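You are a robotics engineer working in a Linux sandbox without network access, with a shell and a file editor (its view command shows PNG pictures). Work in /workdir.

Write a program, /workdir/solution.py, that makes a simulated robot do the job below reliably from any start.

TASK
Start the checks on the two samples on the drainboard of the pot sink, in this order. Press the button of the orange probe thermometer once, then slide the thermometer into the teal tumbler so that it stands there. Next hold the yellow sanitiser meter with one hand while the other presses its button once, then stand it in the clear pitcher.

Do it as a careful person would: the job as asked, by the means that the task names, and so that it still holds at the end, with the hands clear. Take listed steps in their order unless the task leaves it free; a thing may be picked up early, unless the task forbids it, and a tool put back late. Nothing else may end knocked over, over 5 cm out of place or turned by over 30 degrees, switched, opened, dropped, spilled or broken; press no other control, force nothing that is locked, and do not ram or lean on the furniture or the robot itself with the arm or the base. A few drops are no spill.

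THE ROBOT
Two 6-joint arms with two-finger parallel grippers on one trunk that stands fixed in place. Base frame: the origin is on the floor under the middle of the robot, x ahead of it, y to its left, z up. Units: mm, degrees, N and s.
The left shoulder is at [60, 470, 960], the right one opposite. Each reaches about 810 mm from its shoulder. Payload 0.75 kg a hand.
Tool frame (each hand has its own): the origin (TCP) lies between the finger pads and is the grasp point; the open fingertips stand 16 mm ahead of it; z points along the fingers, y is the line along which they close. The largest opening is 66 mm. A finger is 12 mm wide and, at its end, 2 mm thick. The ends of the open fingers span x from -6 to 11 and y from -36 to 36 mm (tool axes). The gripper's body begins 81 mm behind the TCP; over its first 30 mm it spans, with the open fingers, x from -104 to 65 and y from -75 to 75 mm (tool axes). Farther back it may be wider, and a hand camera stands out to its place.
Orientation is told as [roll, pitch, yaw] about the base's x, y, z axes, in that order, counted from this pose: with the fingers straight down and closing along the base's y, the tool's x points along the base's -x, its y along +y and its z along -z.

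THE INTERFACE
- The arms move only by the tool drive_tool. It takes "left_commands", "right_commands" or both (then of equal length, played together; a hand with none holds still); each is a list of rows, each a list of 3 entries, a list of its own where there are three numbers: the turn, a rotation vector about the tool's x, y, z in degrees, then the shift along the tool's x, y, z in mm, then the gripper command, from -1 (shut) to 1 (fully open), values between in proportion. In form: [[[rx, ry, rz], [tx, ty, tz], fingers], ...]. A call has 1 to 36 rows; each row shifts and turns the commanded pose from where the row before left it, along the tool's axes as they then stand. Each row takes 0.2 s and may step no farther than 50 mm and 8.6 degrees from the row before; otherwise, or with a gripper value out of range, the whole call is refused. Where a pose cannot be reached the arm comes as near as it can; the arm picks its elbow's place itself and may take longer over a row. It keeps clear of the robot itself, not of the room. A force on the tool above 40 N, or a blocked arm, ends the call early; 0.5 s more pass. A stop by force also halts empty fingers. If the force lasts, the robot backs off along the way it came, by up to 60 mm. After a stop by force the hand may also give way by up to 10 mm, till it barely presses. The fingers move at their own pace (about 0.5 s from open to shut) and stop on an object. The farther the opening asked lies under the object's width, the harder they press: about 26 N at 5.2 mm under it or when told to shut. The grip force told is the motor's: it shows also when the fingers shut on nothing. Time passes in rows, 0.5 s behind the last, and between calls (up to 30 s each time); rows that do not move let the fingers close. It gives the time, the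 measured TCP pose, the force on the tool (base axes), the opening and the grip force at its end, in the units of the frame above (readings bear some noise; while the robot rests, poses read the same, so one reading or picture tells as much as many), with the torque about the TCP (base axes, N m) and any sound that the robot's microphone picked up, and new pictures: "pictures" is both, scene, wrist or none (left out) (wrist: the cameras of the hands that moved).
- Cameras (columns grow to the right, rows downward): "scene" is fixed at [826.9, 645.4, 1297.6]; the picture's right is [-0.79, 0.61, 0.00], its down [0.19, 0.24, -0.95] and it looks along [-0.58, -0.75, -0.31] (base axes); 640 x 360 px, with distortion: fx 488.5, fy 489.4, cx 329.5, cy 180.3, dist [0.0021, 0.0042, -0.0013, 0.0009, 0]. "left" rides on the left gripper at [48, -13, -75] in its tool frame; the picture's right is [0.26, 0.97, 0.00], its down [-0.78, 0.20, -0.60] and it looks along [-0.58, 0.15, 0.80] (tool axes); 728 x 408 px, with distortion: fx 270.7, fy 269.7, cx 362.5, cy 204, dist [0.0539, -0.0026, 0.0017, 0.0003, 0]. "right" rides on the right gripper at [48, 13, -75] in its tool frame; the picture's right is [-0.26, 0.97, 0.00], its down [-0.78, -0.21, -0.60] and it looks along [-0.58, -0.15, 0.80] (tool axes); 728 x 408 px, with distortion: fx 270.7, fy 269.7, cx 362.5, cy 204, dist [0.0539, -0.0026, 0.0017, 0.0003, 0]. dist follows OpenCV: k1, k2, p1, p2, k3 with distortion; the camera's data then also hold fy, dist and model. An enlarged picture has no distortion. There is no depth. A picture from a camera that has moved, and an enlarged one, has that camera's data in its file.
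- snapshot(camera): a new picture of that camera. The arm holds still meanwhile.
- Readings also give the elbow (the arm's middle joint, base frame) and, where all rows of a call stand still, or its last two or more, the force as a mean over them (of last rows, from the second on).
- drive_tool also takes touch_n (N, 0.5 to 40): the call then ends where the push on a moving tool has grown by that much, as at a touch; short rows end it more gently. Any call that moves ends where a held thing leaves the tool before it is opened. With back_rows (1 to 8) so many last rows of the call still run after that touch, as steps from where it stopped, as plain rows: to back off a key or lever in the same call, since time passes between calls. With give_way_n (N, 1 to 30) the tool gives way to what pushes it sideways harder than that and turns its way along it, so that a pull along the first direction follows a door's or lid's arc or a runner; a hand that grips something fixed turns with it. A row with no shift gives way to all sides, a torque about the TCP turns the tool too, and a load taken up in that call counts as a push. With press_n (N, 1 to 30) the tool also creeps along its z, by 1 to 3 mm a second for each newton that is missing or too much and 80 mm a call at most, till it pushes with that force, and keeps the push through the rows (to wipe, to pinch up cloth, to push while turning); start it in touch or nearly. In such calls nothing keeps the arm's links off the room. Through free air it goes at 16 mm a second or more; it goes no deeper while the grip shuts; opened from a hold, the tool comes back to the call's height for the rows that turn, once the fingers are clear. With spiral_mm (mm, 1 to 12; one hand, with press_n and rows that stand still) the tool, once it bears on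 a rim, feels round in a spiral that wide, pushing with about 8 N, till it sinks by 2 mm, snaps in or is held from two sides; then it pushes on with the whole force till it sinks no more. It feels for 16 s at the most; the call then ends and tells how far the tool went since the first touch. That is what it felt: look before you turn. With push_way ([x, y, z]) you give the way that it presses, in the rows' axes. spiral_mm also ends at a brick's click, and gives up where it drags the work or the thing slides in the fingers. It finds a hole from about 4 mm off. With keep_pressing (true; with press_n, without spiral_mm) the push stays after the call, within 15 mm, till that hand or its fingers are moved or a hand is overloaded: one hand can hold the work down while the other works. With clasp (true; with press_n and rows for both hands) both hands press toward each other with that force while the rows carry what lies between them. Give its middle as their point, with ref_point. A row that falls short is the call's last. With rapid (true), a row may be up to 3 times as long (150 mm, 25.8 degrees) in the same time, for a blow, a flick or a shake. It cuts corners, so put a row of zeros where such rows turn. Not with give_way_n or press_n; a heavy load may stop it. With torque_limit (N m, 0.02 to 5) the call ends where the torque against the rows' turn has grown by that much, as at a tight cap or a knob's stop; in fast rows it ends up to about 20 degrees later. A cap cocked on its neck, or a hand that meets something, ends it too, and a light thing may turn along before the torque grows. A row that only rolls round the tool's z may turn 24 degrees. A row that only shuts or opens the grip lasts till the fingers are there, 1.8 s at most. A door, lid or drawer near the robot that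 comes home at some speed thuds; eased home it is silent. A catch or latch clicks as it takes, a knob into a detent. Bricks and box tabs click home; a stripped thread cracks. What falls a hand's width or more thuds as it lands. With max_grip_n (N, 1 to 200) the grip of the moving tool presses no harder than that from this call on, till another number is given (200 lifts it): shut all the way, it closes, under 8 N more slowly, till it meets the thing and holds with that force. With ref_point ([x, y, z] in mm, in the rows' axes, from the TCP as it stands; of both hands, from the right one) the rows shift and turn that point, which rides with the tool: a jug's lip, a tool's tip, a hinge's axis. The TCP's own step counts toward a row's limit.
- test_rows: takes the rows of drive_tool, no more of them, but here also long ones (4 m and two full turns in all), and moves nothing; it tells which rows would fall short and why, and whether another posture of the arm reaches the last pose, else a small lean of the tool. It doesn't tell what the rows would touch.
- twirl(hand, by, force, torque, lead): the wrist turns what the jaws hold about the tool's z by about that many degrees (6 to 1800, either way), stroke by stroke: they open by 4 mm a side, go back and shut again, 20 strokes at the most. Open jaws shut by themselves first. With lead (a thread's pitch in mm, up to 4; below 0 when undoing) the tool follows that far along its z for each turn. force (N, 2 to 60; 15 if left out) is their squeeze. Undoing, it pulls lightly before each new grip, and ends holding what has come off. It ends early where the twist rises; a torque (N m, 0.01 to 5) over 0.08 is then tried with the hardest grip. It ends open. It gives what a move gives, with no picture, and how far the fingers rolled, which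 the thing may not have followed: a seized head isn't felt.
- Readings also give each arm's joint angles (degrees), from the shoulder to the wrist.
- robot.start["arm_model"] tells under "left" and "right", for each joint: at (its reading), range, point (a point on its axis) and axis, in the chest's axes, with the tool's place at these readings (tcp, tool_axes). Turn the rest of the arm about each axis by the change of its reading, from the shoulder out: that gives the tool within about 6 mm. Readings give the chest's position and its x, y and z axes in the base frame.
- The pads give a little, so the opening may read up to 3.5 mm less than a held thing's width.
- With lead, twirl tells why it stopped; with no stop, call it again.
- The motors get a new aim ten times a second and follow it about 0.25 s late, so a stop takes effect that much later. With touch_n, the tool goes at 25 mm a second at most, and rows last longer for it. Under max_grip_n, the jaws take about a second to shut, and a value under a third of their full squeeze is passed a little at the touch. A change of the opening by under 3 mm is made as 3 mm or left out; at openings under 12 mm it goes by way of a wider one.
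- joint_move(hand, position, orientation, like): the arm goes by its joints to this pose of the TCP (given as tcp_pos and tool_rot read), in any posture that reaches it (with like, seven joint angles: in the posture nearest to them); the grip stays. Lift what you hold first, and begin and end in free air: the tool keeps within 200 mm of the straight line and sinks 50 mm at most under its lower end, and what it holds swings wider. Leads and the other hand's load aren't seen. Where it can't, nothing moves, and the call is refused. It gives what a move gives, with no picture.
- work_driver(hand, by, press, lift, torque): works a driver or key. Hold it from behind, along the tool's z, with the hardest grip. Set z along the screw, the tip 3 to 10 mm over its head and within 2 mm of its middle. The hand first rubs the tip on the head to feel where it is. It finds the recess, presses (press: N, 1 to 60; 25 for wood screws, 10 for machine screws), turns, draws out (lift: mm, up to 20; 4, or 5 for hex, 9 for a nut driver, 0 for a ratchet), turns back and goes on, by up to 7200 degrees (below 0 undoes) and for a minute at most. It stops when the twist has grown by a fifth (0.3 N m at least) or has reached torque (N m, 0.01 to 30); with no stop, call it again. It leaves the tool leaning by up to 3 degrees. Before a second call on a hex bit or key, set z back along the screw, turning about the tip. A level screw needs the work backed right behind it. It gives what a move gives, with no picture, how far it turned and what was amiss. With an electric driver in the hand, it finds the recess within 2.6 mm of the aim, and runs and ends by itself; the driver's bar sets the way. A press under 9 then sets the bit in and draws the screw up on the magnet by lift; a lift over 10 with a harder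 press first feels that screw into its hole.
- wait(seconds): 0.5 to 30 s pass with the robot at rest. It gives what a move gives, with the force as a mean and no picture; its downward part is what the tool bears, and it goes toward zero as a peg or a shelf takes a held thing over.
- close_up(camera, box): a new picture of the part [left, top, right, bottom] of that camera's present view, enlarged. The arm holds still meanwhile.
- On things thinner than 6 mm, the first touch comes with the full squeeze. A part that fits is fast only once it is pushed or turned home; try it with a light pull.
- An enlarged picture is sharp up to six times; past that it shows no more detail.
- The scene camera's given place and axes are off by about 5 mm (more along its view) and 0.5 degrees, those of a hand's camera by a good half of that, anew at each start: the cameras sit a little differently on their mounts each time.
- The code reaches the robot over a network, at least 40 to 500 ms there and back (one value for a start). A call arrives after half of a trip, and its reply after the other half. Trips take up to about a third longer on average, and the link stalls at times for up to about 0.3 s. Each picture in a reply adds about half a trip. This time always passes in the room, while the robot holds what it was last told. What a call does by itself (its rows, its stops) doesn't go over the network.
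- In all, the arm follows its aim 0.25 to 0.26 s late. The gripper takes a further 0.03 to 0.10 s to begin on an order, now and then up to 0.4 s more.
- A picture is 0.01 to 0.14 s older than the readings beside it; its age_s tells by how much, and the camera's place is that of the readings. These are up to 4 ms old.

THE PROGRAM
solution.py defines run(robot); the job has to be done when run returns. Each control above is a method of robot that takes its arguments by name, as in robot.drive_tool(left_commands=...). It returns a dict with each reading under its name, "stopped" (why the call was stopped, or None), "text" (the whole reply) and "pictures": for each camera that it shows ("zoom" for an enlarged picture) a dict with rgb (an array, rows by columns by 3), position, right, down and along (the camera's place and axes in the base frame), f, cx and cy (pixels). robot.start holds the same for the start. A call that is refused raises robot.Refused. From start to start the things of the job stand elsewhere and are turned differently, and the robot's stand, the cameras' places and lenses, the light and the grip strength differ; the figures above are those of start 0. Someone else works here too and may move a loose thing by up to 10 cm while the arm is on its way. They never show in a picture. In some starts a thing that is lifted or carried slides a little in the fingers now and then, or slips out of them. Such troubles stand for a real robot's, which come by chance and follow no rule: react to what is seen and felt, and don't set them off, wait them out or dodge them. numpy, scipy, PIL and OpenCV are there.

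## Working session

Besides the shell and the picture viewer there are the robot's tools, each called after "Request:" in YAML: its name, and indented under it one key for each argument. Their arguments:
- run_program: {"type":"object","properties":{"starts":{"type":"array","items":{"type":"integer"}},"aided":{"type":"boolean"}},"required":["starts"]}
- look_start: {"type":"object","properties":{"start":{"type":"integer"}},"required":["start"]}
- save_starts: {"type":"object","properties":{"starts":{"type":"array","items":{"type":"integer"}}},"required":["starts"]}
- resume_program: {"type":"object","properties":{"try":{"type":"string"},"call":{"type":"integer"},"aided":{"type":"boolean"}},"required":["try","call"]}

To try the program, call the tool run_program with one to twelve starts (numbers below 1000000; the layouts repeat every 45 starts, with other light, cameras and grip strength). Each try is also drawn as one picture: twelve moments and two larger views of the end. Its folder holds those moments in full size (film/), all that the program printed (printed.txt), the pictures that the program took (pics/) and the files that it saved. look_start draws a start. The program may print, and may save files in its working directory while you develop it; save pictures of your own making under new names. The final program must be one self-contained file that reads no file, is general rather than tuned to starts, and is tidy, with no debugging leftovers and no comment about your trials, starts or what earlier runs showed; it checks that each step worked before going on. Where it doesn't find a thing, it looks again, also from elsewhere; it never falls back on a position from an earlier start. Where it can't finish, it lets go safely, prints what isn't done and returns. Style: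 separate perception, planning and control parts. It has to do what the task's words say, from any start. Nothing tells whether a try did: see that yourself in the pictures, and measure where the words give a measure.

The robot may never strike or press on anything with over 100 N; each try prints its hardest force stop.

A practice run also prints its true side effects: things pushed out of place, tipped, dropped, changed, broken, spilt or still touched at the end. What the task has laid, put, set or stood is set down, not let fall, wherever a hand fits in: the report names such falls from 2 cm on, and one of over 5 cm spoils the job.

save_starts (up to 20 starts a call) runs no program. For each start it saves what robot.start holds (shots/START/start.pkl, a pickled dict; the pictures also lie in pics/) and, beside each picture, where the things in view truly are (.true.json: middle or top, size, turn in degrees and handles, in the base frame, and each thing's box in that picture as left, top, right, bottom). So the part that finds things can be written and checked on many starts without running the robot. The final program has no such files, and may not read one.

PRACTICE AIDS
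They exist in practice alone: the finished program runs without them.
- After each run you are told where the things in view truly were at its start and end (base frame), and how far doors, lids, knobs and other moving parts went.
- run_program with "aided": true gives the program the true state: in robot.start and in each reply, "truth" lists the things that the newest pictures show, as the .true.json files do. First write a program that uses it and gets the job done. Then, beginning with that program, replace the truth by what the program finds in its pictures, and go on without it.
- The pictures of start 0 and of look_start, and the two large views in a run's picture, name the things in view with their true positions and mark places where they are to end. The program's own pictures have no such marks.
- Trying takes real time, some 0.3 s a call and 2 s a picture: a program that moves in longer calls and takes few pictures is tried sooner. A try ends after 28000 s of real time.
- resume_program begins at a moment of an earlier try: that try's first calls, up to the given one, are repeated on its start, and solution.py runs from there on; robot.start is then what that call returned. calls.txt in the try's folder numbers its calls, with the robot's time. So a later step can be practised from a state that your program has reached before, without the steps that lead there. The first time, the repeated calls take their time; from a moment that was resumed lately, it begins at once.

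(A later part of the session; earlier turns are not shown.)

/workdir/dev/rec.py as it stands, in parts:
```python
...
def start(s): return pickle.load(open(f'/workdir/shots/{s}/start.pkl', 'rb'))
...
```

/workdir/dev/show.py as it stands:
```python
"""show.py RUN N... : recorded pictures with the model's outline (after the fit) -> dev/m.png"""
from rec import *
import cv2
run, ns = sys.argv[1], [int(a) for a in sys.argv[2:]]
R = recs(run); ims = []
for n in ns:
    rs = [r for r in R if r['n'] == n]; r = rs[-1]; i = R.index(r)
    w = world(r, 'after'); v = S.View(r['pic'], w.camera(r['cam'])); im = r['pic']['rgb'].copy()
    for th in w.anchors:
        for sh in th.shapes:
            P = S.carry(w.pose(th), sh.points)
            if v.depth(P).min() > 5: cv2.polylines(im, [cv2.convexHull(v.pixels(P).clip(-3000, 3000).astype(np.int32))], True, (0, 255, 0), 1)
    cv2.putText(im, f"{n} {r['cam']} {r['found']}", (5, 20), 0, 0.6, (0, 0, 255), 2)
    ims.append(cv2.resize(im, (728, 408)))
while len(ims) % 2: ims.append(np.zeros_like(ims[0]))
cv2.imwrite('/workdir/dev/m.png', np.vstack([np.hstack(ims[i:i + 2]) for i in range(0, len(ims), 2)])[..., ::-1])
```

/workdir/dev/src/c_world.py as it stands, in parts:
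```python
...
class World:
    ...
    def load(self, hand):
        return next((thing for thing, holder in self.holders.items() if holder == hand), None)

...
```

Request:
run_program:
  starts: [90,91,92,93,94,95,96,97,98,99,100,101]
  aided: true

```text
start 90: the program ran to its end; ended at 372 s after 175 calls; force stops 0; side effects: none; picture: runs/032_start90/film.png
truly, at the start (base frame, mm): probe thermometer on key middle [553.0, -213.0, 922.0], slid to -0.0 (shut 0.0, open 4.0); probe thermometer middle [586.0, -127.0, 904.0], turned 159.0 degrees; sanitiser meter middle [381.0, -34.0, 904.0], turned 35.0 degrees; sanitiser meter on key middle [326.0, 46.0, 922.0], slid to -0.0 (shut 0.0, open 4.0); tumbler middle [333.0, 206.0, 956.0], turned 26.0 degrees; pitcher middle [412.0, -240.0, 977.0], turned 0.0 degrees
truly, at the end (base frame, mm): probe thermometer on key middle [335.0, 149.0, 1092.0], slid to -0.0 (shut 0.0, open 4.0); probe thermometer middle [333.0, 193.0, 1009.0], turned 0.0 degrees; teal cup top [333.0, 206.0, 897.0], turned 26.0 degrees; sanitiser meter middle [379.0, -229.0, 1004.0], turned 2.0 degrees; sanitiser meter on key middle [378.0, -197.0, 1097.0], slid to -0.0 (shut 0.0, open 4.0); pitcher middle [412.0, -240.0, 977.0], turned 0.0 degrees; tumbler middle [333.0, 206.0, 956.0], turned 26.0 degrees
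truly, parts that move: probe thermometer on key slides from 0 (shut) to 4 (open) mm: -0 at the start, -0 to 2.7 on the way, -0 at the end; sanitiser meter on key slides from 0 (shut) to 4 (open) mm: -0 at the start, -0 to 3.5 on the way, -0 at the end

start 91: the program ran to its end; ended at 308 s after 129 calls; force stops 0; side effects: none; picture: runs/032_start91/film.png
truly, at the start (base frame, mm): probe thermometer on key middle [514.0, 250.0, 922.0], slid to -0.0 (shut 0.0, open 4.0); probe thermometer middle [554.0, 166.0, 904.0], turned 26.0 degrees; teal cup top [392.0, 332.0, 897.0], turned -180.0 degrees; sanitiser meter middle [423.0, 99.0, 904.0], turned 178.0 degrees; sanitiser meter on key middle [420.0, 3.0, 922.0], slid to -0.0 (shut 0.0, open 4.0); tumbler middle [392.0, 332.0, 956.0], turned -180.0 degrees; pitcher middle [450.0, -115.0, 977.0], turned 9.0 degrees
truly, at the end (base frame, mm): probe thermometer on key middle [391.0, 308.0, 1102.0], slid to -0.0 (shut 0.0, open 4.0); probe thermometer middle [391.0, 319.0, 1009.0], turned 179.0 degrees; teal cup top [392.0, 332.0, 897.0], turned -179.0 degrees; sanitiser meter middle [418.0, -108.0, 1004.0], turned -9.0 degrees; sanitiser meter on key middle [424.0, -76.0, 1097.0], slid to -0.0 (shut 0.0, open 4.0); tumbler middle [392.0, 332.0, 956.0], turned -179.0 degrees; pitcher middle [450.0, -115.0, 977.0], turned 9.0 degrees
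truly, parts that move: probe thermometer on key slides from 0 (shut) to 4 (open) mm: -0 at the start, -0 to 2.9 on the way, -0 at the end; sanitiser meter on key slides from 0 (shut) to 4 (open) mm: -0 at the start, -0 to 2.8 on the way, -0 at the end

start 92: the program ran to its end; ended at 297 s after 144 calls; force stops 0; side effects: none; picture: runs/032_start92/film.png
truly, at the start (base frame, mm): probe thermometer on key middle [644.0, -196.0, 922.0], slid to -0.0 (shut 0.0, open 4.0); probe thermometer middle [552.0, -202.0, 904.0], turned -86.0 degrees; sanitiser meter middle [427.0, -33.0, 904.0], turned -67.0 degrees; sanitiser meter on key middle [516.0, 4.0, 922.0], slid to -0.0 (shut 0.0, open 4.0); pitcher middle [412.0, -322.0, 977.0], turned 0.0 degrees; tumbler middle [441.0, 94.0, 956.0], turned 101.0 degrees
truly, at the end (base frame, mm): probe thermometer on key middle [462.0, 106.0, 1103.0], slid to -0.0 (shut 0.0, open 4.0); probe thermometer middle [453.0, 100.0, 1009.0], turned -71.0 degrees; teal cup top [441.0, 94.0, 897.0], turned 101.0 degrees; sanitiser meter middle [381.0, -309.0, 1004.0], turned -12.0 degrees; sanitiser meter on key middle [391.0, -279.0, 1097.0], slid to -0.0 (shut 0.0, open 4.0); pitcher sink top [380.0, -322.0, 897.0], turned 0.0 degrees; pitcher middle [412.0, -322.0, 977.0], turned 0.0 degrees; tumbler middle [441.0, 94.0, 956.0], turned 101.0 degrees
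truly, parts that move: probe thermometer on key slides from 0 (shut) to 4 (open) mm: -0 at the start, -0 to 4 on the way, -0 at the end; sanitiser meter on key slides from 0 (shut) to 4 (open) mm: -0 at the start, -0 to 2.9 on the way, -0 at the end

start 93: the program ran to its end; ended at 427 s after 170 calls; force stops 0; side effects: none; picture: runs/032_start93/film.png
truly, at the start (base frame, mm): probe thermometer on key middle [660.0, 226.0, 922.0], slid to -0.0 (shut 0.0, open 4.0); probe thermometer middle [624.0, 141.0, 904.0], turned -23.0 degrees; teal cup top [478.0, 250.0, 897.0], turned -83.0 degrees; sanitiser meter middle [392.0, 63.0, 904.0], turned -132.0 degrees; sanitiser meter on key middle [464.0, -1.0, 922.0], slid to -0.0 (shut 0.0, open 4.0); pitcher middle [635.0, -120.0, 977.0], turned 34.0 degrees; tumbler middle [478.0, 250.0, 956.0], turned -83.0 degrees
truly, at the end (base frame, mm): probe thermometer middle [467.0, 245.0, 1009.0], turned -70.0 degrees; teal cup top [478.0, 250.0, 897.0], turned -83.0 degrees; sanitiser meter middle [603.0, -149.0, 1004.0], turned 142.0 degrees; sanitiser meter on key middle [579.0, -172.0, 1097.0], slid to -0.0 (shut 0.0, open 4.0); pitcher sink top [609.0, -138.0, 897.0], turned 34.0 degrees; tumbler middle [478.0, 250.0, 956.0], turned -83.0 degrees
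truly, parts that move: probe thermometer on key slides from 0 (shut) to 4 (open) mm: -0 at the start, -0 to 4 on the way, -0 at the end; sanitiser meter on key slides from 0 (shut) to 4 (open) mm: -0 at the start, -0 to 3.2 on the way, -0 at the end
Trouble: the thermometer's button did not click

start 94: the program ran to its end; ended at 266 s after 133 calls; force stops 0; side effects: none; picture: runs/032_start94/film.png
truly, at the start (base frame, mm): probe thermometer on key middle [548.0, 145.0, 922.0], slid to -0.0 (shut 0.0, open 4.0); probe thermometer middle [557.0, 52.0, 904.0], turned 5.0 degrees; teal cup top [471.0, 249.0, 897.0], turned -35.0 degrees; sanitiser meter middle [361.0, 42.0, 904.0], turned 143.0 degrees; sanitiser meter on key middle [303.0, -35.0, 922.0], slid to -0.0 (shut 0.0, open 4.0); pitcher middle [412.0, -143.0, 977.0], turned 0.0 degrees; tumbler middle [471.0, 249.0, 956.0], turned -35.0 degrees
truly, at the end (base frame, mm): probe thermometer on key middle [494.0, 257.0, 1102.0], slid to -0.0 (shut 0.0, open 4.0); probe thermometer middle [483.0, 253.0, 1009.0], turned -76.0 degrees; teal cup top [471.0, 249.0, 897.0], turned -35.0 degrees; sanitiser meter middle [383.0, -131.0, 1004.0], turned -16.0 degrees; sanitiser meter on key middle [392.0, -100.0, 1097.0], slid to -0.0 (shut 0.0, open 4.0); tumbler middle [471.0, 249.0, 956.0], turned -35.0 degrees; pitcher middle [412.0, -143.0, 977.0], turned 0.0 degrees
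truly, parts that move: probe thermometer on key slides from 0 (shut) to 4 (open) mm: -0 at the start, -0 to 2.5 on the way, -0 at the end; sanitiser meter on key slides from 0 (shut) to 4 (open) mm: -0 at the start, -0 to 4 on the way, -0 at the end

start 95: the program ran to its end; ended at 401 s after 192 calls; force stops 0; side effects: none; picture: runs/032_start95/film.png
truly, at the start (base frame, mm): probe thermometer on key middle [666.0, 177.0, 922.0], slid to -0.0 (shut 0.0, open 4.0); probe thermometer middle [585.0, 132.0, 904.0], turned -61.0 degrees; teal cup top [514.0, 294.0, 897.0], turned -5.0 degrees; sanitiser meter middle [401.0, 195.0, 904.0], turned 164.0 degrees; sanitiser meter on key middle [374.0, 102.0, 922.0], slid to -0.0 (shut 0.0, open 4.0); tumbler middle [514.0, 294.0, 956.0], turned -5.0 degrees; pitcher middle [587.0, -172.0, 977.0], turned -20.0 degrees
truly, at the end (base frame, mm): probe thermometer on key middle [538.0, 296.0, 1102.0], slid to -0.0 (shut 0.0, open 4.0); probe thermometer middle [527.0, 295.0, 1009.0], turned -90.0 degrees; teal cup top [514.0, 294.0, 897.0], turned -5.0 degrees; sanitiser meter middle [565.0, -153.0, 1004.0], turned -44.0 degrees; sanitiser meter on key middle [587.0, -129.0, 1097.0], slid to -0.0 (shut 0.0, open 4.0); tumbler middle [514.0, 294.0, 956.0], turned -5.0 degrees; pitcher middle [587.0, -172.0, 977.0], turned -20.0 degrees
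truly, parts that move: probe thermometer on key slides from 0 (shut) to 4 (open) mm: -0 at the start, -0 to 3 on the way, -0 at the end; sanitiser meter on key slides from 0 (shut) to 4 (open) mm: -0 at the start, -0 to 3 on the way, -0 at the end
Trouble: the thermometer is not where it was
Trouble: the left arm stopped: stopped in row 7 (left hand): the held thing left the tool; the commanded pose is now the measured one
Trouble: the left arm stopped: stopped in row 8 (left hand): the held thing left the tool; the commanded pose is now the measured one

start 96: the program ran to its end; ended at 324 s after 151 calls; force stops 0; side effects: none; picture: runs/032_start96/film.png
truly, at the start (base frame, mm): probe thermometer on key middle [484.0, 227.0, 922.0], slid to -0.0 (shut 0.0, open 4.0); probe thermometer middle [525.0, 144.0, 904.0], turned 26.0 degrees; teal cup top [379.0, 321.0, 897.0], turned -90.0 degrees; sanitiser meter middle [360.0, 119.0, 904.0], turned 149.0 degrees; sanitiser meter on key middle [310.0, 37.0, 922.0], slid to -0.0 (shut 0.0, open 4.0); pitcher sink top [339.0, -80.0, 897.0], turned 0.0 degrees; tumbler middle [379.0, 321.0, 956.0], turned -90.0 degrees; pitcher middle [371.0, -80.0, 977.0], turned 0.0 degrees
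truly, at the end (base frame, mm): probe thermometer on key middle [380.0, 297.0, 1102.0], slid to -0.0 (shut 0.0, open 4.0); probe thermometer middle [380.0, 308.0, 1009.0], turned -178.0 degrees; teal cup top [379.0, 321.0, 897.0], turned -90.0 degrees; sanitiser meter middle [340.0, -69.0, 1004.0], turned 178.0 degrees; sanitiser meter on key middle [342.0, -5.0, 1079.0], slid to -0.0 (shut 0.0, open 4.0); tumbler middle [379.0, 321.0, 956.0], turned -90.0 degrees; pitcher middle [371.0, -80.0, 977.0], turned 0.0 degrees
truly, parts that move: probe thermometer on key slides from 0 (shut) to 4 (open) mm: -0 at the start, -0 to 4 on the way, -0 at the end; sanitiser meter on key slides from 0 (shut) to 4 (open) mm: -0 at the start, -0 to 3.5 on the way, -0 at the end
Trouble: the meter is not where it was

start 97: the program ran to its end; ended at 282 s after 129 calls; force stops 0; side effects: none; picture: runs/032_start97/film.png
truly, at the start (base frame, mm): probe thermometer on key middle [556.0, 125.0, 922.0], slid to -0.0 (shut 0.0, open 4.0); probe thermometer middle [565.0, 32.0, 904.0], turned 6.0 degrees; teal cup top [367.0, 190.0, 897.0], turned 123.0 degrees; sanitiser meter middle [456.0, -23.0, 904.0], turned -17.0 degrees; sanitiser meter on key middle [484.0, 70.0, 922.0], slid to -0.0 (shut 0.0, open 4.0); tumbler middle [367.0, 190.0, 956.0], turned 123.0 degrees; pitcher middle [412.0, -221.0, 977.0], turned 0.0 degrees
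truly, at the end (base frame, mm): probe thermometer middle [355.0, 185.0, 1009.0], turned -63.0 degrees; teal cup top [367.0, 190.0, 897.0], turned 123.0 degrees; sanitiser meter middle [384.0, -209.0, 1004.0], turned -16.0 degrees; sanitiser meter on key middle [392.0, -178.0, 1097.0], slid to -0.0 (shut 0.0, open 4.0); pitcher middle [412.0, -221.0, 977.0], turned 0.0 degrees; tumbler middle [367.0, 190.0, 956.0], turned 123.0 degrees
truly, parts that move: probe thermometer on key slides from 0 (shut) to 4 (open) mm: -0 at the start, -0 to 3.8 on the way, -0 at the end; sanitiser meter on key slides from 0 (shut) to 4 (open) mm: -0 at the start, -0 to 4 on the way, -0 at the end

start 98: the program ran to its end; ended at 351 s after 168 calls; force stops 0; side effects: none; picture: runs/032_start98/film.png
truly, at the start (base frame, mm): probe thermometer on key middle [498.0, 38.0, 922.0], slid to -0.0 (shut 0.0, open 4.0); probe thermometer middle [529.0, 125.0, 904.0], turned 160.0 degrees; teal cup top [412.0, 333.0, 897.0], turned 175.0 degrees; sanitiser meter middle [412.0, 85.0, 904.0], turned -167.0 degrees; sanitiser meter on key middle [434.0, -9.0, 922.0], slid to -0.0 (shut 0.0, open 4.0); pitcher sink top [380.0, -115.0, 897.0], turned 0.0 degrees; pitcher middle [412.0, -115.0, 977.0], turned 0.0 degrees; tumbler middle [412.0, 333.0, 956.0], turned 175.0 degrees
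truly, at the end (base frame, mm): probe thermometer on key middle [415.0, 309.0, 1102.0], slid to -0.0 (shut 0.0, open 4.0); probe thermometer middle [414.0, 320.0, 1009.0], turned -179.0 degrees; teal cup top [412.0, 333.0, 897.0], turned 175.0 degrees; sanitiser meter middle [392.0, -112.0, 1004.0], turned -76.0 degrees; sanitiser meter on key middle [423.0, -104.0, 1097.0], slid to -0.0 (shut 0.0, open 4.0); tumbler middle [412.0, 333.0, 956.0], turned 175.0 degrees; pitcher middle [412.0, -115.0, 977.0], turned 0.0 degrees
truly, parts that move: probe thermometer on key slides from 0 (shut) to 4 (open) mm: -0 at the start, -0 to 2.6 on the way, -0 at the end; sanitiser meter on key slides from 0 (shut) to 4 (open) mm: -0 at the start, -0 to 2.5 on the way, -0 at the end
Trouble: the thermometer is not where it was
Trouble: the left arm stopped: stopped in row 1 (left hand): the held thing left the tool; the commanded pose is now the measured one

start 99: the program ran to its end; ended at 435 s after 201 calls; force stops 0; side effects: none; picture: runs/032_start99/film.png
truly, at the start (base frame, mm): probe thermometer on key middle [593.0, -119.0, 922.0], slid to -0.0 (shut 0.0, open 4.0); probe thermometer middle [509.0, -79.0, 904.0], turned -115.0 degrees; teal cup top [446.0, 103.0, 897.0], turned 37.0 degrees; sanitiser meter middle [338.0, -58.0, 904.0], turned 180.0 degrees; sanitiser meter on key middle [338.0, -155.0, 922.0], slid to -0.0 (shut 0.0, open 4.0); pitcher sink top [347.0, -304.0, 897.0], turned -21.0 degrees; pitcher middle [377.0, -315.0, 977.0], turned -21.0 degrees; tumbler middle [446.0, 103.0, 956.0], turned 37.0 degrees
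truly, at the end (base frame, mm): probe thermometer on key middle [470.0, 109.0, 1103.0], slid to -0.0 (shut 0.0, open 4.0); probe thermometer middle [458.0, 108.0, 1009.0], turned -61.0 degrees; teal cup top [446.0, 103.0, 897.0], turned 37.0 degrees; sanitiser meter middle [357.0, -298.0, 1004.0], turned -74.0 degrees; sanitiser meter on key middle [389.0, -290.0, 1097.0], slid to -0.0 (shut 0.0, open 4.0); pitcher middle [377.0, -315.0, 977.0], turned -21.0 degrees; tumbler middle [446.0, 103.0, 956.0], turned 37.0 degrees
truly, parts that move: probe thermometer on key slides from 0 (shut) to 4 (open) mm: -0 at the start, -0 to 2.9 on the way, -0 at the end; sanitiser meter on key slides from 0 (shut) to 4 (open) mm: -0 at the start, -0 to 4 on the way, -0 at the end
Trouble: the thermometer's button did not click
Trouble: the right arm stopped: stopped in row 12 (right hand): the held thing left the tool; the commanded pose is now the measured one
Trouble: the right arm stopped: stopped in row 8 (right hand): the held thing left the tool; the commanded pose is now the measured one

start 100: the program ran to its end; ended at 320 s after 139 calls; force stops 0; side effects: none; picture: runs/032_start100/film.png
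truly, at the start (base frame, mm): probe thermometer on key middle [572.0, 123.0, 922.0], slid to -0.0 (shut 0.0, open 4.0); probe thermometer middle [555.0, 32.0, 904.0], turned -11.0 degrees; teal cup top [471.0, 233.0, 897.0], turned 118.0 degrees; sanitiser meter middle [433.0, 41.0, 904.0], turned 180.0 degrees; sanitiser meter on key middle [433.0, -55.0, 922.0], slid to -0.0 (shut 0.0, open 4.0); tumbler middle [471.0, 233.0, 956.0], turned 118.0 degrees; pitcher middle [538.0, -228.0, 977.0], turned -8.0 degrees
truly, at the end (base frame, mm): probe thermometer on key middle [495.0, 236.0, 1103.0], slid to -0.0 (shut 0.0, open 4.0); probe thermometer middle [484.0, 236.0, 1009.0], turned -70.0 degrees; teal cup top [471.0, 233.0, 897.0], turned 118.0 degrees; sanitiser meter middle [509.0, -212.0, 1004.0], turned -28.0 degrees; sanitiser meter on key middle [525.0, -184.0, 1097.0], slid to -0.0 (shut 0.0, open 4.0); tumbler middle [471.0, 233.0, 956.0], turned 118.0 degrees; pitcher middle [538.0, -228.0, 977.0], turned -8.0 degrees
truly, parts that move: probe thermometer on key slides from 0 (shut) to 4 (open) mm: -0 at the start, -0 to 3.7 on the way, -0 at the end; sanitiser meter on key slides from 0 (shut) to 4 (open) mm: -0 at the start, -0 to 3.4 on the way, -0 at the end

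start 101: the program ran to its end; ended at 269 s after 168 calls; force stops 0; side effects: probe is still touched; picture: runs/032_start101/film.png
truly, at the start (base frame, mm): probe thermometer on key middle [510.0, 103.0, 922.0], slid to -0.0 (shut 0.0, open 4.0); probe thermometer middle [559.0, 24.0, 904.0], turned 32.0 degrees; teal cup top [366.0, 226.0, 897.0], turned 86.0 degrees; sanitiser meter middle [412.0, 3.0, 904.0], turned 12.0 degrees; sanitiser meter on key middle [391.0, 97.0, 922.0], slid to -0.0 (shut 0.0, open 4.0); tumbler middle [366.0, 226.0, 956.0], turned 86.0 degrees; pitcher middle [412.0, -225.0, 977.0], turned 0.0 degrees
truly, at the end (base frame, mm): probe thermometer on key middle [326.0, 164.0, 1226.0], slid to -0.0 (shut 0.0, open 4.0); probe thermometer middle [350.0, 198.0, 1141.0], turned -39.0 degrees; teal cup top [366.0, 226.0, 897.0], turned 86.0 degrees; sanitiser meter middle [412.0, 3.0, 904.0], turned 12.0 degrees; sanitiser meter on key middle [391.0, 97.0, 922.0], slid to -0.0 (shut 0.0, open 4.0); tumbler middle [366.0, 226.0, 956.0], turned 86.0 degrees; pitcher middle [412.0, -225.0, 977.0], turned 0.0 degrees
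truly, parts that move: probe thermometer on key slides from 0 (shut) to 4 (open) mm: -0 at the start, -0 to 4 on the way, -0 at the end; sanitiser meter on key slides from 0 (shut) to 4 (open) mm: -0 at the start, -0 to -0 on the way, -0 at the end
Trouble: the thermometer's button did not click
Trouble: the left hand does not get to its place
Trouble: the left hand does not get to its place
Trouble: the left hand does not get to its place
Trouble: the left hand does not get to its place
Trouble: the left hand does not get to its place
Trouble: the left hand does not get to its place
Trouble: the left hand does not get to its place
Trouble: no way to lay the thermometer down
Trouble: no way to lay the thermometer down
Trouble: no way to lay the thermometer down
Not done: stand the thermometer in the tumbler; press the meter's button; stand the meter in the pitcher
```

View /workdir/runs/032_start101/film.png

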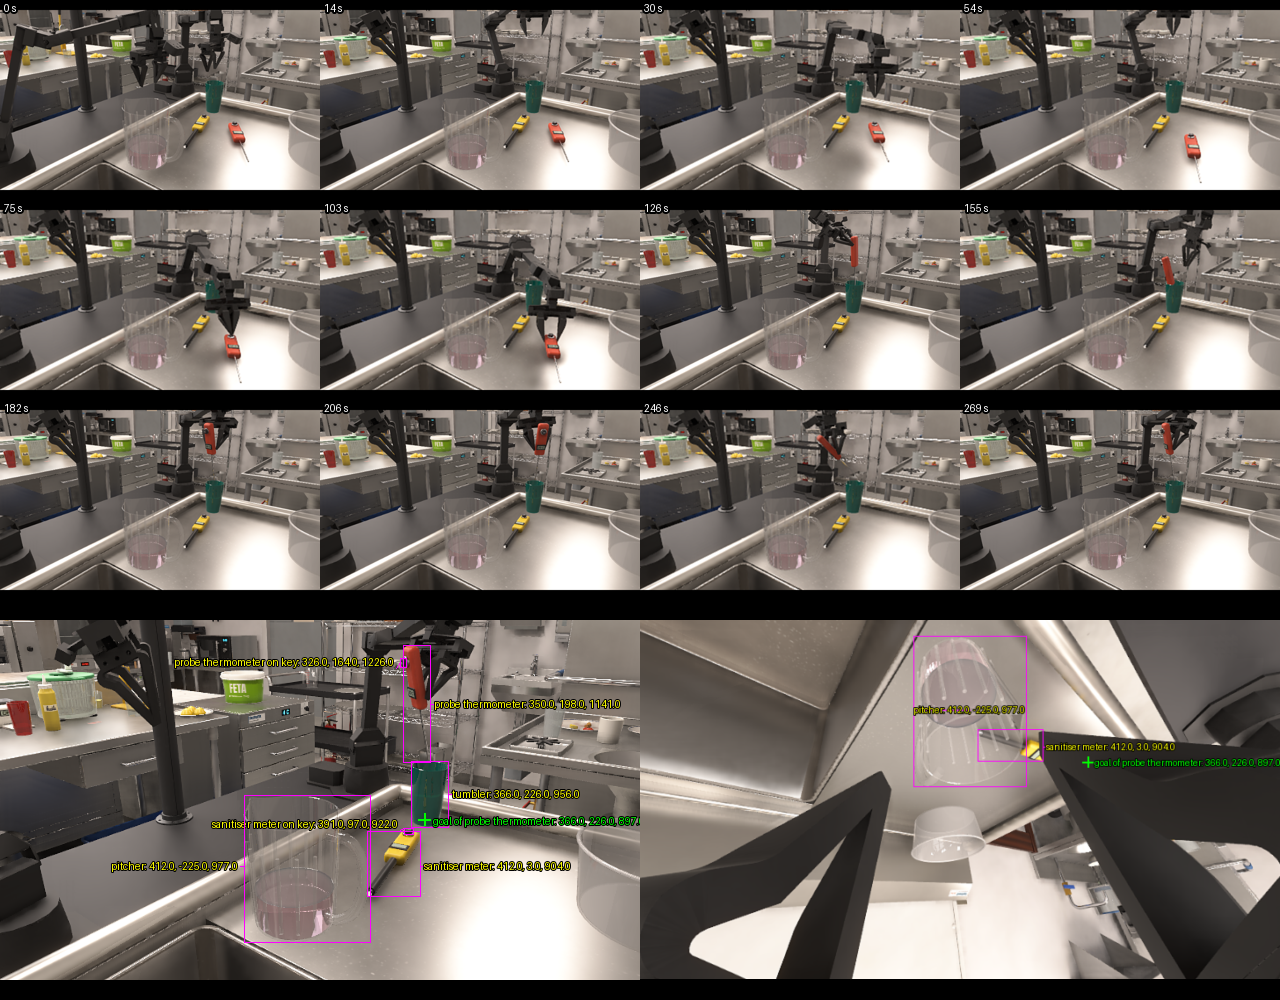

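```bash
cd /workdir/dev; grep -n "TROUBLE" ../runs/032_start101/dev.txt | cut -c1-100 | head -4; awk '/pick_up thermometer/{p=1} p' ../runs/032_start101/dev.txt | grep -v "\] park\|\] travel\|\] locate\|meter True.*e meter\| meter \| pitcher " | cut -c1-180 | head -90
```

```text
76:[35 48] TROUBLE the thermometer's button did not click
212:[104 181] TROUBLE the left hand does not get to its place
233:[114 192] TROUBLE the left hand does not get to its place
254:[124 204] TROUBLE the left hand does not get to its place
[56 88] pick_up thermometer
[56 88]   choose left 1.7 tip[28.   0.  -2.6] b40 s0 w0 A
[57 91]   drive l 2 [ 283.8  348.3 1207.1] q [ 16 -26  90  17  98 -35] F 2 w 54.0   
[58 97]   drive l 29 [522.6  36.  983.8] q [ 38  35  60  21  51 -32] F 21 w 54.0   
[59 97]   see left thermometer True  (q0.85 d[-1  1  0  0  0  0] ok) err [6.8 0.7 0. ] [5.3 0.1 0. ]
[59 97]   settled 2.5 [ 1.5 -1.3  1.5  0.   0.4  0. ]
[60 100]   drive l 7 [526.4  30.7 936.4] q [ 38  39  64  23  45 -35] F 6 w 54.0   
[60 100]   settled 2.9 [2.1 0.8 1.7 0.2 0.5 0.2]
[61 100]   see left thermometer True  (q0.73 d[0 0 0 0 0 0] ok) err [6.9 0.6 0. ] [ 5.4 -0.1  0. ]
[61 100]   settled 2.8 [2.3 0.6 1.4 0.2 0.3 0.3]
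[62 101]   drive l 5 [537.6   9.8 911.6] q [ 39  45  57  22  44 -33] F 21 w 54.0   
[62 101]   settled 1.1 [-1.  -0.1  0.3 -0.2 -0.1  0.2]
[63 102]   drive l 2 [537.7   8.2 911.9] q [ 39  45  57  22  44 -34] F 14 w 37.2   
[64 104]   drive l 5 [538.1  11.1 948.8] q [ 39  44  53  20  50 -30] F 10 w 37.2   
[65 104]   see left thermometer True  (q0.78 d[  1   1 -14   0 -17   0] ok) err [ 7.2 -1.5 -2.1] [  6.7  -0.3 -12.1] held tip[27.4  0.2 -0.3] b46 s-0 w-1 A
[66 112]   drive l 36 [ 434.6   92.7 1122.6] q [ 50  19  57 -13  79 -85] F 8 w 37.2   
[67 119]   drive l 30 [ 355.6  225.8 1260.7] q [  58    0   60  -39  100 -126] F 14 w 37.2   
[68 119]   see left thermometer True  (q0.73 d[ 3  6  6  4  6 -7] ok) err [6.7 2.6 1.1] [5.9 3.2 1.1] held tip[26.5 -0.2 -2.8] b40 s0 w0 A
[69 119]   see scene tumbler True  (q0.89 d[  6 -12   6   2   1   0] ok) err [8.5 1.4]
[69 119]   see scene thermometer True  (q0.93 d[-1  9  1  0  0  2] ok) err [6.6 2.  0.9] [6.9 3.2 0.9] held tip[26.6 -0.2 -2.7] b40 s0 w-0 A
[70 119]   see left tumbler True  (q0.47 d[-2 15 13  5  1  0] ok) err [8. 1.]
[71 121]   drive l 5 [ 357.9  228.6 1251.4] q [  60   -5   71  -44   93 -122] F 19 w 37.2   
[71 121]   settled 2.8 [-0.6 -0.  -0.5  0.1 -0.5  0.2]
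[72 121]   see left thermometer True  (q0.72 d[ 1  5  1  4  0 -6] ok) err [7.3 2.  1.2] [5.7 3.2 1.5] held tip[26.3 -0.5 -2.9] b40 s1 w1 A
[73 121]   see scene tumbler True  (q0.89 d[  6 -10   6   4   2   0] ok) err [8.  0.9]
[73 121]   see scene thermometer True  (q0.93 d[-1  9  2 -1 -1  3] ok) err [7.2 1.2 0.8] [6.  3.  1.2] held tip[26.5 -0.5 -2.8] b40 s1 w1 A
[74 121]   see left tumbler True  (q0.63 d[-3  5  9  2  1  0] ok) err [7.7 0.8]
[74 121]   settled 3.7 [-0.7 -0.3 -0.3  0.8 -0.5  0.1]
[75 125]   drive l 11 [ 345.8  229.3 1174.8] q [  65  -12   97  -52   81 -104] F 15 w 37.2   
[76 125]   see left thermometer True  (q0.71 d[ 1  4 -7  3 -8 -5] ok) err [ 9.2  1.6 -0.6] [20.2  6.3  4.4] held tip[26.2 -0.7  0.5] b48 s1 w2 A
[77 125]   see scene tumbler True  (q0.87 d[ 4 -8  5  3  2  0] ok) err [7.7 0.7]
[77 125]   see scene thermometer True  (q0.94 d[-1  6 10 -3  7  3] ok) err [ 7.9 -0.5 -1.4] [13.7  1.5  1.4] held tip[26.  -0.7 -0.1] b45 s1 w1 A
[78 125]   see left tumbler True  (q0.64 d[-6 -3  4  0  0  0] ok) err [9.8 0.8]
[79 129]   drive l 11 [ 335.7  227.3 1101.2] q [ 68 -10 110 -58  77 -88] F 8 w 37.2   
[79 129]   settled 0.9 [-0.1  0.2 -0.  -0.2  0.2  0.4]
[79 129] let_loose left
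[80 130]   drive l 2 [ 335.8  227.2 1101.1] q [ 68 -10 110 -58  77 -88] F 1 w 54.3   
[81 133]   drive l 9 [ 278.3  216.8 1139.7] q [ 79 -12 105 -56  90 -88] F 8 w 54.3   
[82 133]   see left thermometer True  (q0.84 d[ -1 -11   3 -11 -20  10] ok) err [13.2 -1.7 -1.7] [ 28.7 -13.1   8.3]
[82 133] next_step
[83 141]   drive l 36 [ 285.8  346.9 1189.8] q [ 22 -25  90   8  99 -41] F 7 w 54.3   
[84 143]   drive l 8 [ 281.8  351.  1210.1] q [ 15 -26  89  17 100 -35] F 5 w 54.3   
[85 145]   drive l 2 [ 281.7  350.9 1209.9] q [ 15 -26  89  17 100 -35] F 3 w 66.1   
[86 145]   see scene tumbler True  (q0.85 d[  7 -14   6   1   0   0] ok) err [9.9 1.5]
[86 145]   see scene thermometer True  (q0.85 d[ 2 10 10  1 11 -6] ok) err [13.2 -1.7 -1.7] [ 28.7 -13.1   8.3]
[86 145] stand thermometer tumbler
[86 145]   choose left 9.2 tip[-42.    0.    2.1] b51 s15 w0 B-180
[86 145] pick_up thermometer
[86 145]   choose left 9.2 tip[-42.    0.    2.1] b51 s15 w0 B-180
[87 148]   drive l 2 [ 281.6  350.7 1210. ] q [ 15 -26  89  17 100 -35] F 4 w 54.0   
[88 155]   drive l 33 [ 412.1  224.9 1111.4] q [  27   20   55   18  111 -138] F 22 w 54.0   
[89 155]   see left thermometer True  (q0.98 d[ 1  8 11  4 10 -7] ok) err [ 9.3 -0.6 -2. ] [14.4 -3.8  0.2]
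[90 157]   drive l 7 [ 408.1  233.9 1099.7] q [  27   24   51   18  119 -132] F 24 w 54.0   
[90 157]   settled 0.4 [ 0.2  0.2 -0.1 -0.1  0.2 -0. ]
[91 160]   drive l 10 [ 367.5  232.9 1074.6] q [  29   15   71   18  108 -133] F 21 w 54.0   
[91 160]   settled 2.5 [ 0.5 -2.1  1.1  0.1  0.1  0.1]
[92 160]   see left thermometer True  (q0.97 d[ 0  1  2  3  3 -1] ok) err [ 9.2 -0.4 -1.4] [12.4 -2.6 -0.4]
[92 160]   settled 1.2 [ 0.8 -0.3 -0.2  0.1  1.4  1.3]
[93 161]   drive l 5 [ 354.3  226.7 1043.3] q [  30   14   78   18  103 -133] F 20 w 54.0   
[93 161]   settled 1.8 [-1.7  0.1 -0.3  0.4 -0.1  0. ]
[94 163]   drive l 2 [ 354.   226.5 1043.2] q [  30   14   79   18  103 -133] F 14 w 39.9   
[95 167]   drive l 20 [ 307.4  224.4 1180.3] q [  34   10   56   23  125 -119] F 24 w 39.9   ['left hand out of reach, approached as far as the arm can']
[96 167]   see left thermometer True  (q0.92 d[ 1  0  1  0  1 -1] ok) err [ 8.4  0.1 -0.7] [ 9.8 -2.4 -0.1] held tip[-42.    0.2   1.9] b51 s15 w0 B-180
[97 175]   drive l 32 [ 357.1  200.9 1184.3] q [ 32   4  64  22 100 -58] F 21 w 39.9   
[98 175]   see left thermometer True  (q0.98 d[-1  0  1  2  1  0] ok) err [ 7.1 -0.  -1.1] [ 8.9 -1.3 -1.3] held tip[-41.3   0.    2.9] b52 s14 w0 B-180
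[99 175]   see scene tumbler True  (q0.90 d[  7 -12   6   3   1   0] ok) err [9.9 0.5]
[99 175]   see scene thermometer True  (q0.91 d[ 3 -4  2 -2 -1 -2] ok) err [ 7.5 -0.  -0.1] [ 9.  -0.5 -0. ] held tip[-42.    0.4   2.1] b51 s15 w1 B-180
[100 175]   see left tumbler False  err [9.8 0.2]
[101 177]   drive l 4 [ 357.7  199.5 1176.7] q [ 32   3  67  22  97 -60] F 21 w 39.9   
[102 178]   drive l 4 [ 358.   200.8 1172.9] q [ 32   3  68  22  97 -60] F 9 w 39.9   
[103 179]   drive l 4 [ 357.6  200.9 1173.6] q [ 32   3  68  22  98 -60] F 8 w 39.9   
[104 181]   drive l 4 [ 357.2  200.9 1172.1] q [ 32   3  68  22  97 -60] F 8 w 39.9   
[104 181] TROUBLE the left hand does not get to its place
[104 181] next_step
[105 182]   drive l 2 [ 357.3  200.9 1172.9] q [ 32   3  68  22  97 -60] F 8 w 39.9   
[106 182]   see scene tumbler True  (q0.88 d[  6 -11   5   3   1   0] ok) err [9.8 0.2]
[106 182]   see scene thermometer True  (q0.91 d[ 1 -5  4 -1 -1 -2] ok) err [7.5 0.2 0.5] [8.7 0.1 1. ] held tip[-42.    0.4   2.1] b51 s15 w1 B-180
[106 182] stand thermometer tumbler
[107 186]   drive l 14 [ 373.3  197.1 1180.4] q [ 36   1  68  10  90 -28] F 7 w 39.9   
[108 186]   see left thermometer True  (q0.96 d[-1  0  1  3  1  0] ok) err [7.1 0.5 0.6] [ 7.8 -0.2  1. ] held tip[-41.5   0.2   2.8] b52 s14 w1 B-180
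[109 186]   see scene tumbler True  (q0.89 d[  6 -11   6   3   1   0] ok) err [9.8 0.1]
[109 186]   see scene thermometer True  (q0.89 d[ 1 -2  4 -2 -1 -1] ok) err [7.5 0.2 0.4] [8.  0.2 0.1] held tip[-41.6   0.2   2.5] b51 s15 w1 B-180
[110 186]   see left tumbler False  err [9.7 0.1]
[111 188]   drive l 3 [ 372.3  198.5 1174.6] q [ 36   0  70  10  89 -30] F 19 w 39.9   
[112 189]   drive l 4 [ 373.5  199.6 1172. ] q [ 36   0  71  10  88 -30] F 9 w 39.9   
[113 191]   drive l 4 [ 371.4  197.3 1173.9] q [ 36   0  71  10  89 -30] F 10 w 39.9   
[114 192]   drive l 4 [ 373.3  199.6 1175.7] q [ 36   0  70  10  89 -30] F 10 w 39.9   
[114 192] TROUBLE the left hand does not get to its place
[114 192] next_step
[115 193]   drive l 2 [ 373.5  199.7 1176.3] q [ 36   0  70  10  89 -30] F 9 w 39.9   
```

```bash
cd /workdir/dev; python3 show.py 032_start101 61 65 68 76 82 86 2>&1 | tail -3; cat t41.py | head -20; python3 t41.py 032_start101 97 114 | cut -c1-200
```

```text
from rec import *
np.set_printoptions(precision=2, suppress=True, linewidth=200)
D = pickle.load(open(f'/workdir/runs/{sys.argv[1]}/drv.pkl', 'rb'))
for e in D:
    if int(sys.argv[2]) <= e['n'] <= int(sys.argv[3]):
        print(e['n'], 'daim', e['aims'][-1] - e['aim0'], 'dq', e['q1'] - e['q0'], 'lag', e['aims'][-1] - e['q1'])
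97 daim [ -3.35  -8.57   9.43  -1.72 -25.95  60.29] dq [ -2.9  -6.6   8.6  -0.4 -25.3  61.1] lag [ 0.34 -0.8  -5.15  0.42  3.58  2.01]
101 daim [ 0.39 -1.06  3.01 -0.41 -2.63 -2.5 ] dq [ 0.  -0.9  2.7  0.  -2.5 -1.9] lag [ 0.73 -0.96 -4.84  0.01  3.44  1.41]
102 daim [ 0.06 -0.01 -0.02 -0.35  0.37 -0.09] dq [ 0.1  0.   0.6 -0.4 -0.1 -0.4] lag [ 0.69 -0.97 -5.46  0.06  3.91  1.72]
103 daim [ 0.   -0.01 -0.   -0.11  0.    0.45] dq [ 0.   0.  -0.1 -0.1  0.2  0.4] lag [ 0.7  -0.98 -5.36  0.05  3.72  1.77]
104 daim [ 0.   -0.01 -0.   -0.05  0.    0.  ] dq [ 0.1 -0.1  0.3 -0.2 -0.1  0.1] lag [ 0.6  -0.89 -5.66  0.2   3.82  1.67]
105 daim [0. 0. 0. 0. 0. 0.] dq [ 0.   0.  -0.1  0.   0.   0. ] lag [ 0.6  -0.89 -5.56  0.2   3.82  1.67]
107 daim [  4.83  -1.87   0.35 -12.33  -7.3   31.24] dq [  4.6  -1.9   0.3 -11.7  -7.   31.7] lag [ 0.83 -0.86 -5.51 -0.43  3.52  1.22]
111 daim [-0.06 -0.78  2.9   0.13 -1.4  -2.06] dq [ 0.1 -0.7  2.1 -0.2 -1.3 -1.8] lag [ 0.68 -0.94 -4.71 -0.1   3.43  0.95]
112 daim [-0.37 -0.04 -0.01 -0.04  0.01 -0.05] dq [-0.2 -0.2  0.8 -0.1 -0.6  0. ] lag [ 0.5  -0.78 -5.52 -0.04  4.04  0.9 ]
113 daim [ 0.39 -0.04 -0.    0.52  0.   -0.05] dq [ 0.2  0.  -0.3  0.5  0.1 -0.1] lag [ 0.69 -0.82 -5.23 -0.02  3.94  0.95]
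114 daim [-0.37  0.01 -0.   -0.54  0.   -0.  ] dq [-0.2  0.  -0.3 -0.4  0.2  0. ] lag [ 0.52 -0.81 -4.93 -0.16  3.75  0.94]
```

View /workdir/dev/m.png

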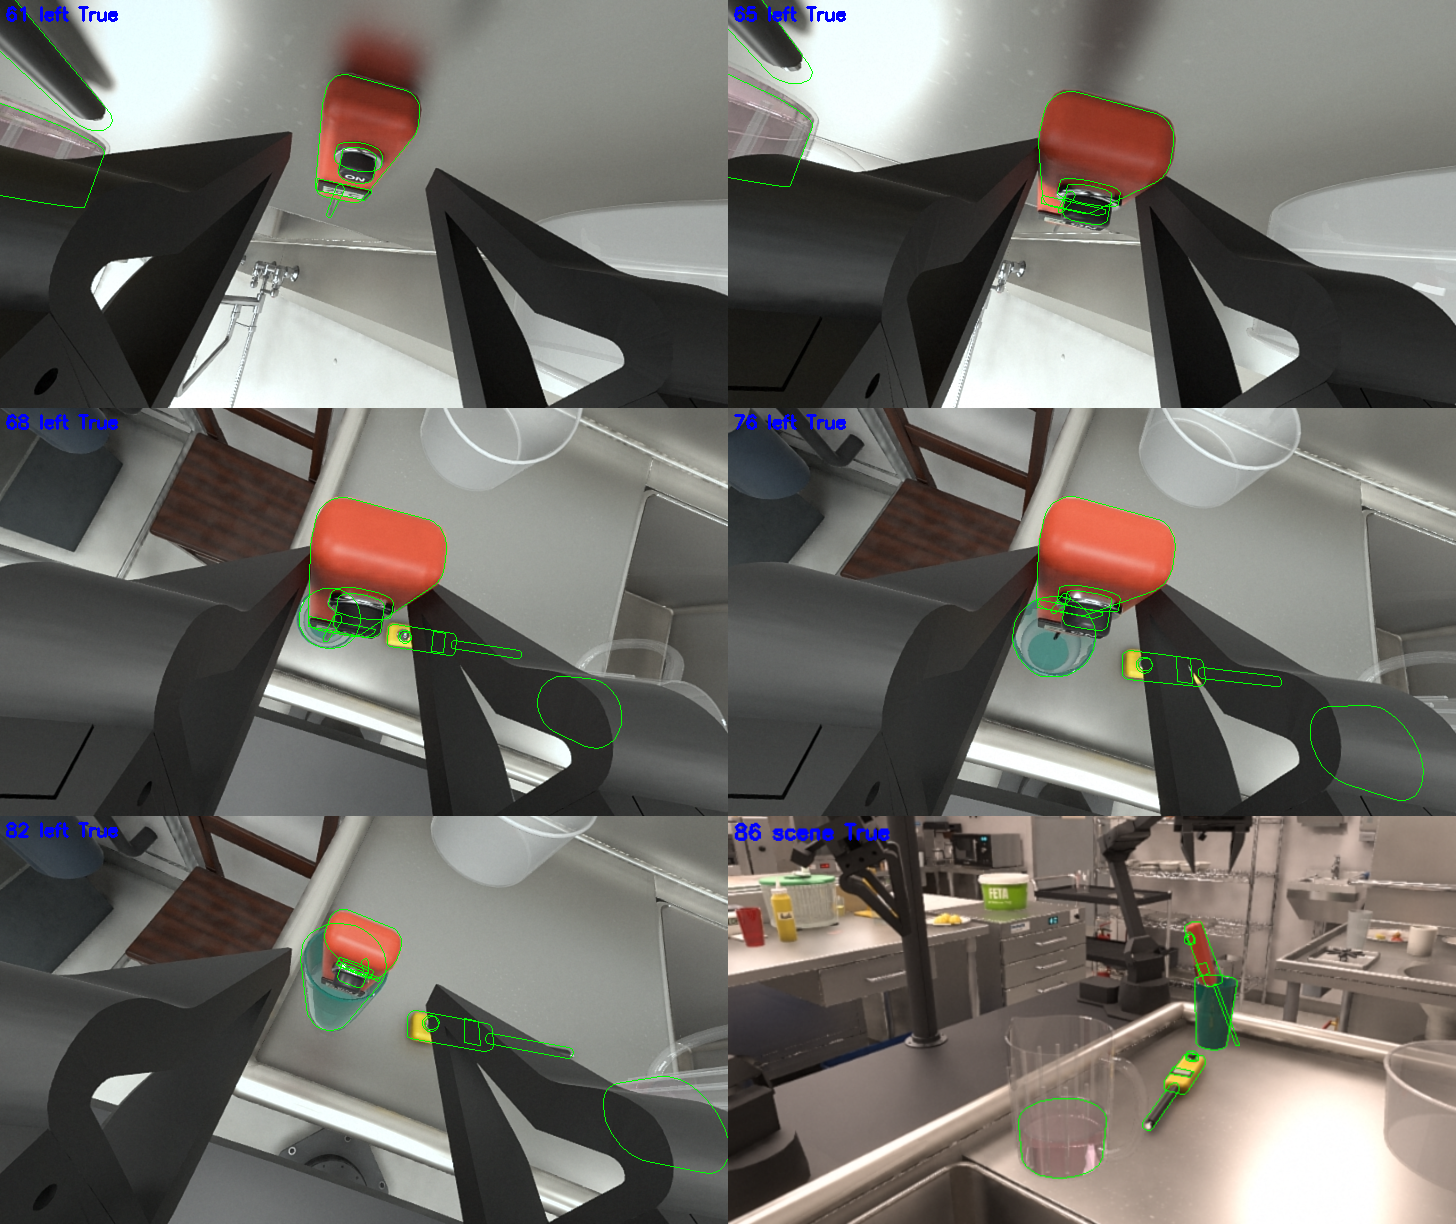

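```bash
cd /workdir; sed -n '94,97p' runs/032_start101/calls.txt | cut -c1-600; grep -l "out of reach" runs/0[2-3]*/dev.txt | head -20; cd dev; python3 - <<'EOF'
import pickle,glob,numpy as np
np.set_printoptions(precision=1,suppress=True,linewidth=200)
L=[]
for f in glob.glob('/workdir/runs/03[0-2]*/drv.pkl')+glob.glob('/workdir/runs/02[78]*/drv.pkl'):
    if 'start101' in f or '031_start54' in f: continue
    for e in pickle.load(open(f,'rb')):
        if e['ok'] and 12<len(e['aims'])<36: L.append(e['aims'][-1]-e['q1'])
L=np.array(L); print(len(L)); print(np.percentile(L,[0,1,10,50,90,99,100],axis=0))
EOF
python3 t41.py 032_start101 93 96 | cut -c1-200; python3 -c "
import pickle
s=pickle.load(open('/workdir/shots/0/start.pkl','rb'))
print([j['range'] for j in s['arm_model']['left']['joints']] if 'joints' in s['arm_model']['left'] else s['arm_model']['left'])" | cut -c1-600
```

```text
94 163.0 s drive_tool
95 167.4 s drive_tool
96 167.4 s snapshot
97 174.6 s drive_tool
runs/032_start101/dev.txt
584
[[-1.2 -3.4 -1.4 -1.9 -1.3 -1.6]
 [-0.8 -3.3 -1.2 -0.9 -1.1 -0.9]
 [-0.4 -2.2 -0.7 -0.4 -0.6 -0.5]
 [ 0.  -0.7  0.   0.1 -0.1 -0.1]
 [ 0.3  0.   0.6  0.6  0.4  0.5]
 [ 1.1  1.4  1.1  1.1  0.7  1.3]
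 [ 2.4  1.6  1.5  1.4  0.9  1.9]]
93 daim [ 0.98 -1.11  8.28  1.16 -6.25  0.67] dq [ 1.3 -1.   7.8  0.7 -5.7  0.7] lag [ 0.12 -1.9   0.17  0.45 -0.21  0.11]
94 daim [0. 0. 0. 0. 0. 0.] dq [-0.1 -0.1  0.2  0.1 -0.1  0. ] lag [ 0.22 -1.8  -0.03  0.35 -0.11  0.11]
95 daim [  4.67  -0.03 -28.75   5.58  26.83  16.11] dq [  4.1  -3.  -22.8   4.2  22.5  13.4] lag [ 0.79  1.17 -5.98  1.73  4.22  2.83]
{'at': [60.55, 18.8, 0.0, 60.24, 0.01, 101.82, 60.47], 'range': [[-175.0, 175.0], [-104.0, 70.0], [0.0, 0.0], [2.0, 178.0], [-175.0, 175.0], [-105.0, 126.0], [-175.0, 175.0]], 'point': [[60.0, 470.0, -48.0], [60.0, 470.0, 0.0], [60.0, 470.0, 0.0], [135.2, 336.7, 264.8], [231.8, 165.7, 302.8], [280.0, 80.2, 321.9], [279.2, 81.6, 217.1]], 'axis': [[0.0, 0.0, -1.0], [0.8708, 0.4916, 0.0], [0.0, 0.0, 0.0], [0.8708, 0.4916, 0.0], [-0.4826, 0.8549, -0.1902], [0.8708, 0.4916, -0.0002], [0.0076, -0.013, 0.9999]], 'slides': [False, False, False, False, False, False, False], 'tcp': [278.6, 82.8, 122.1],
```

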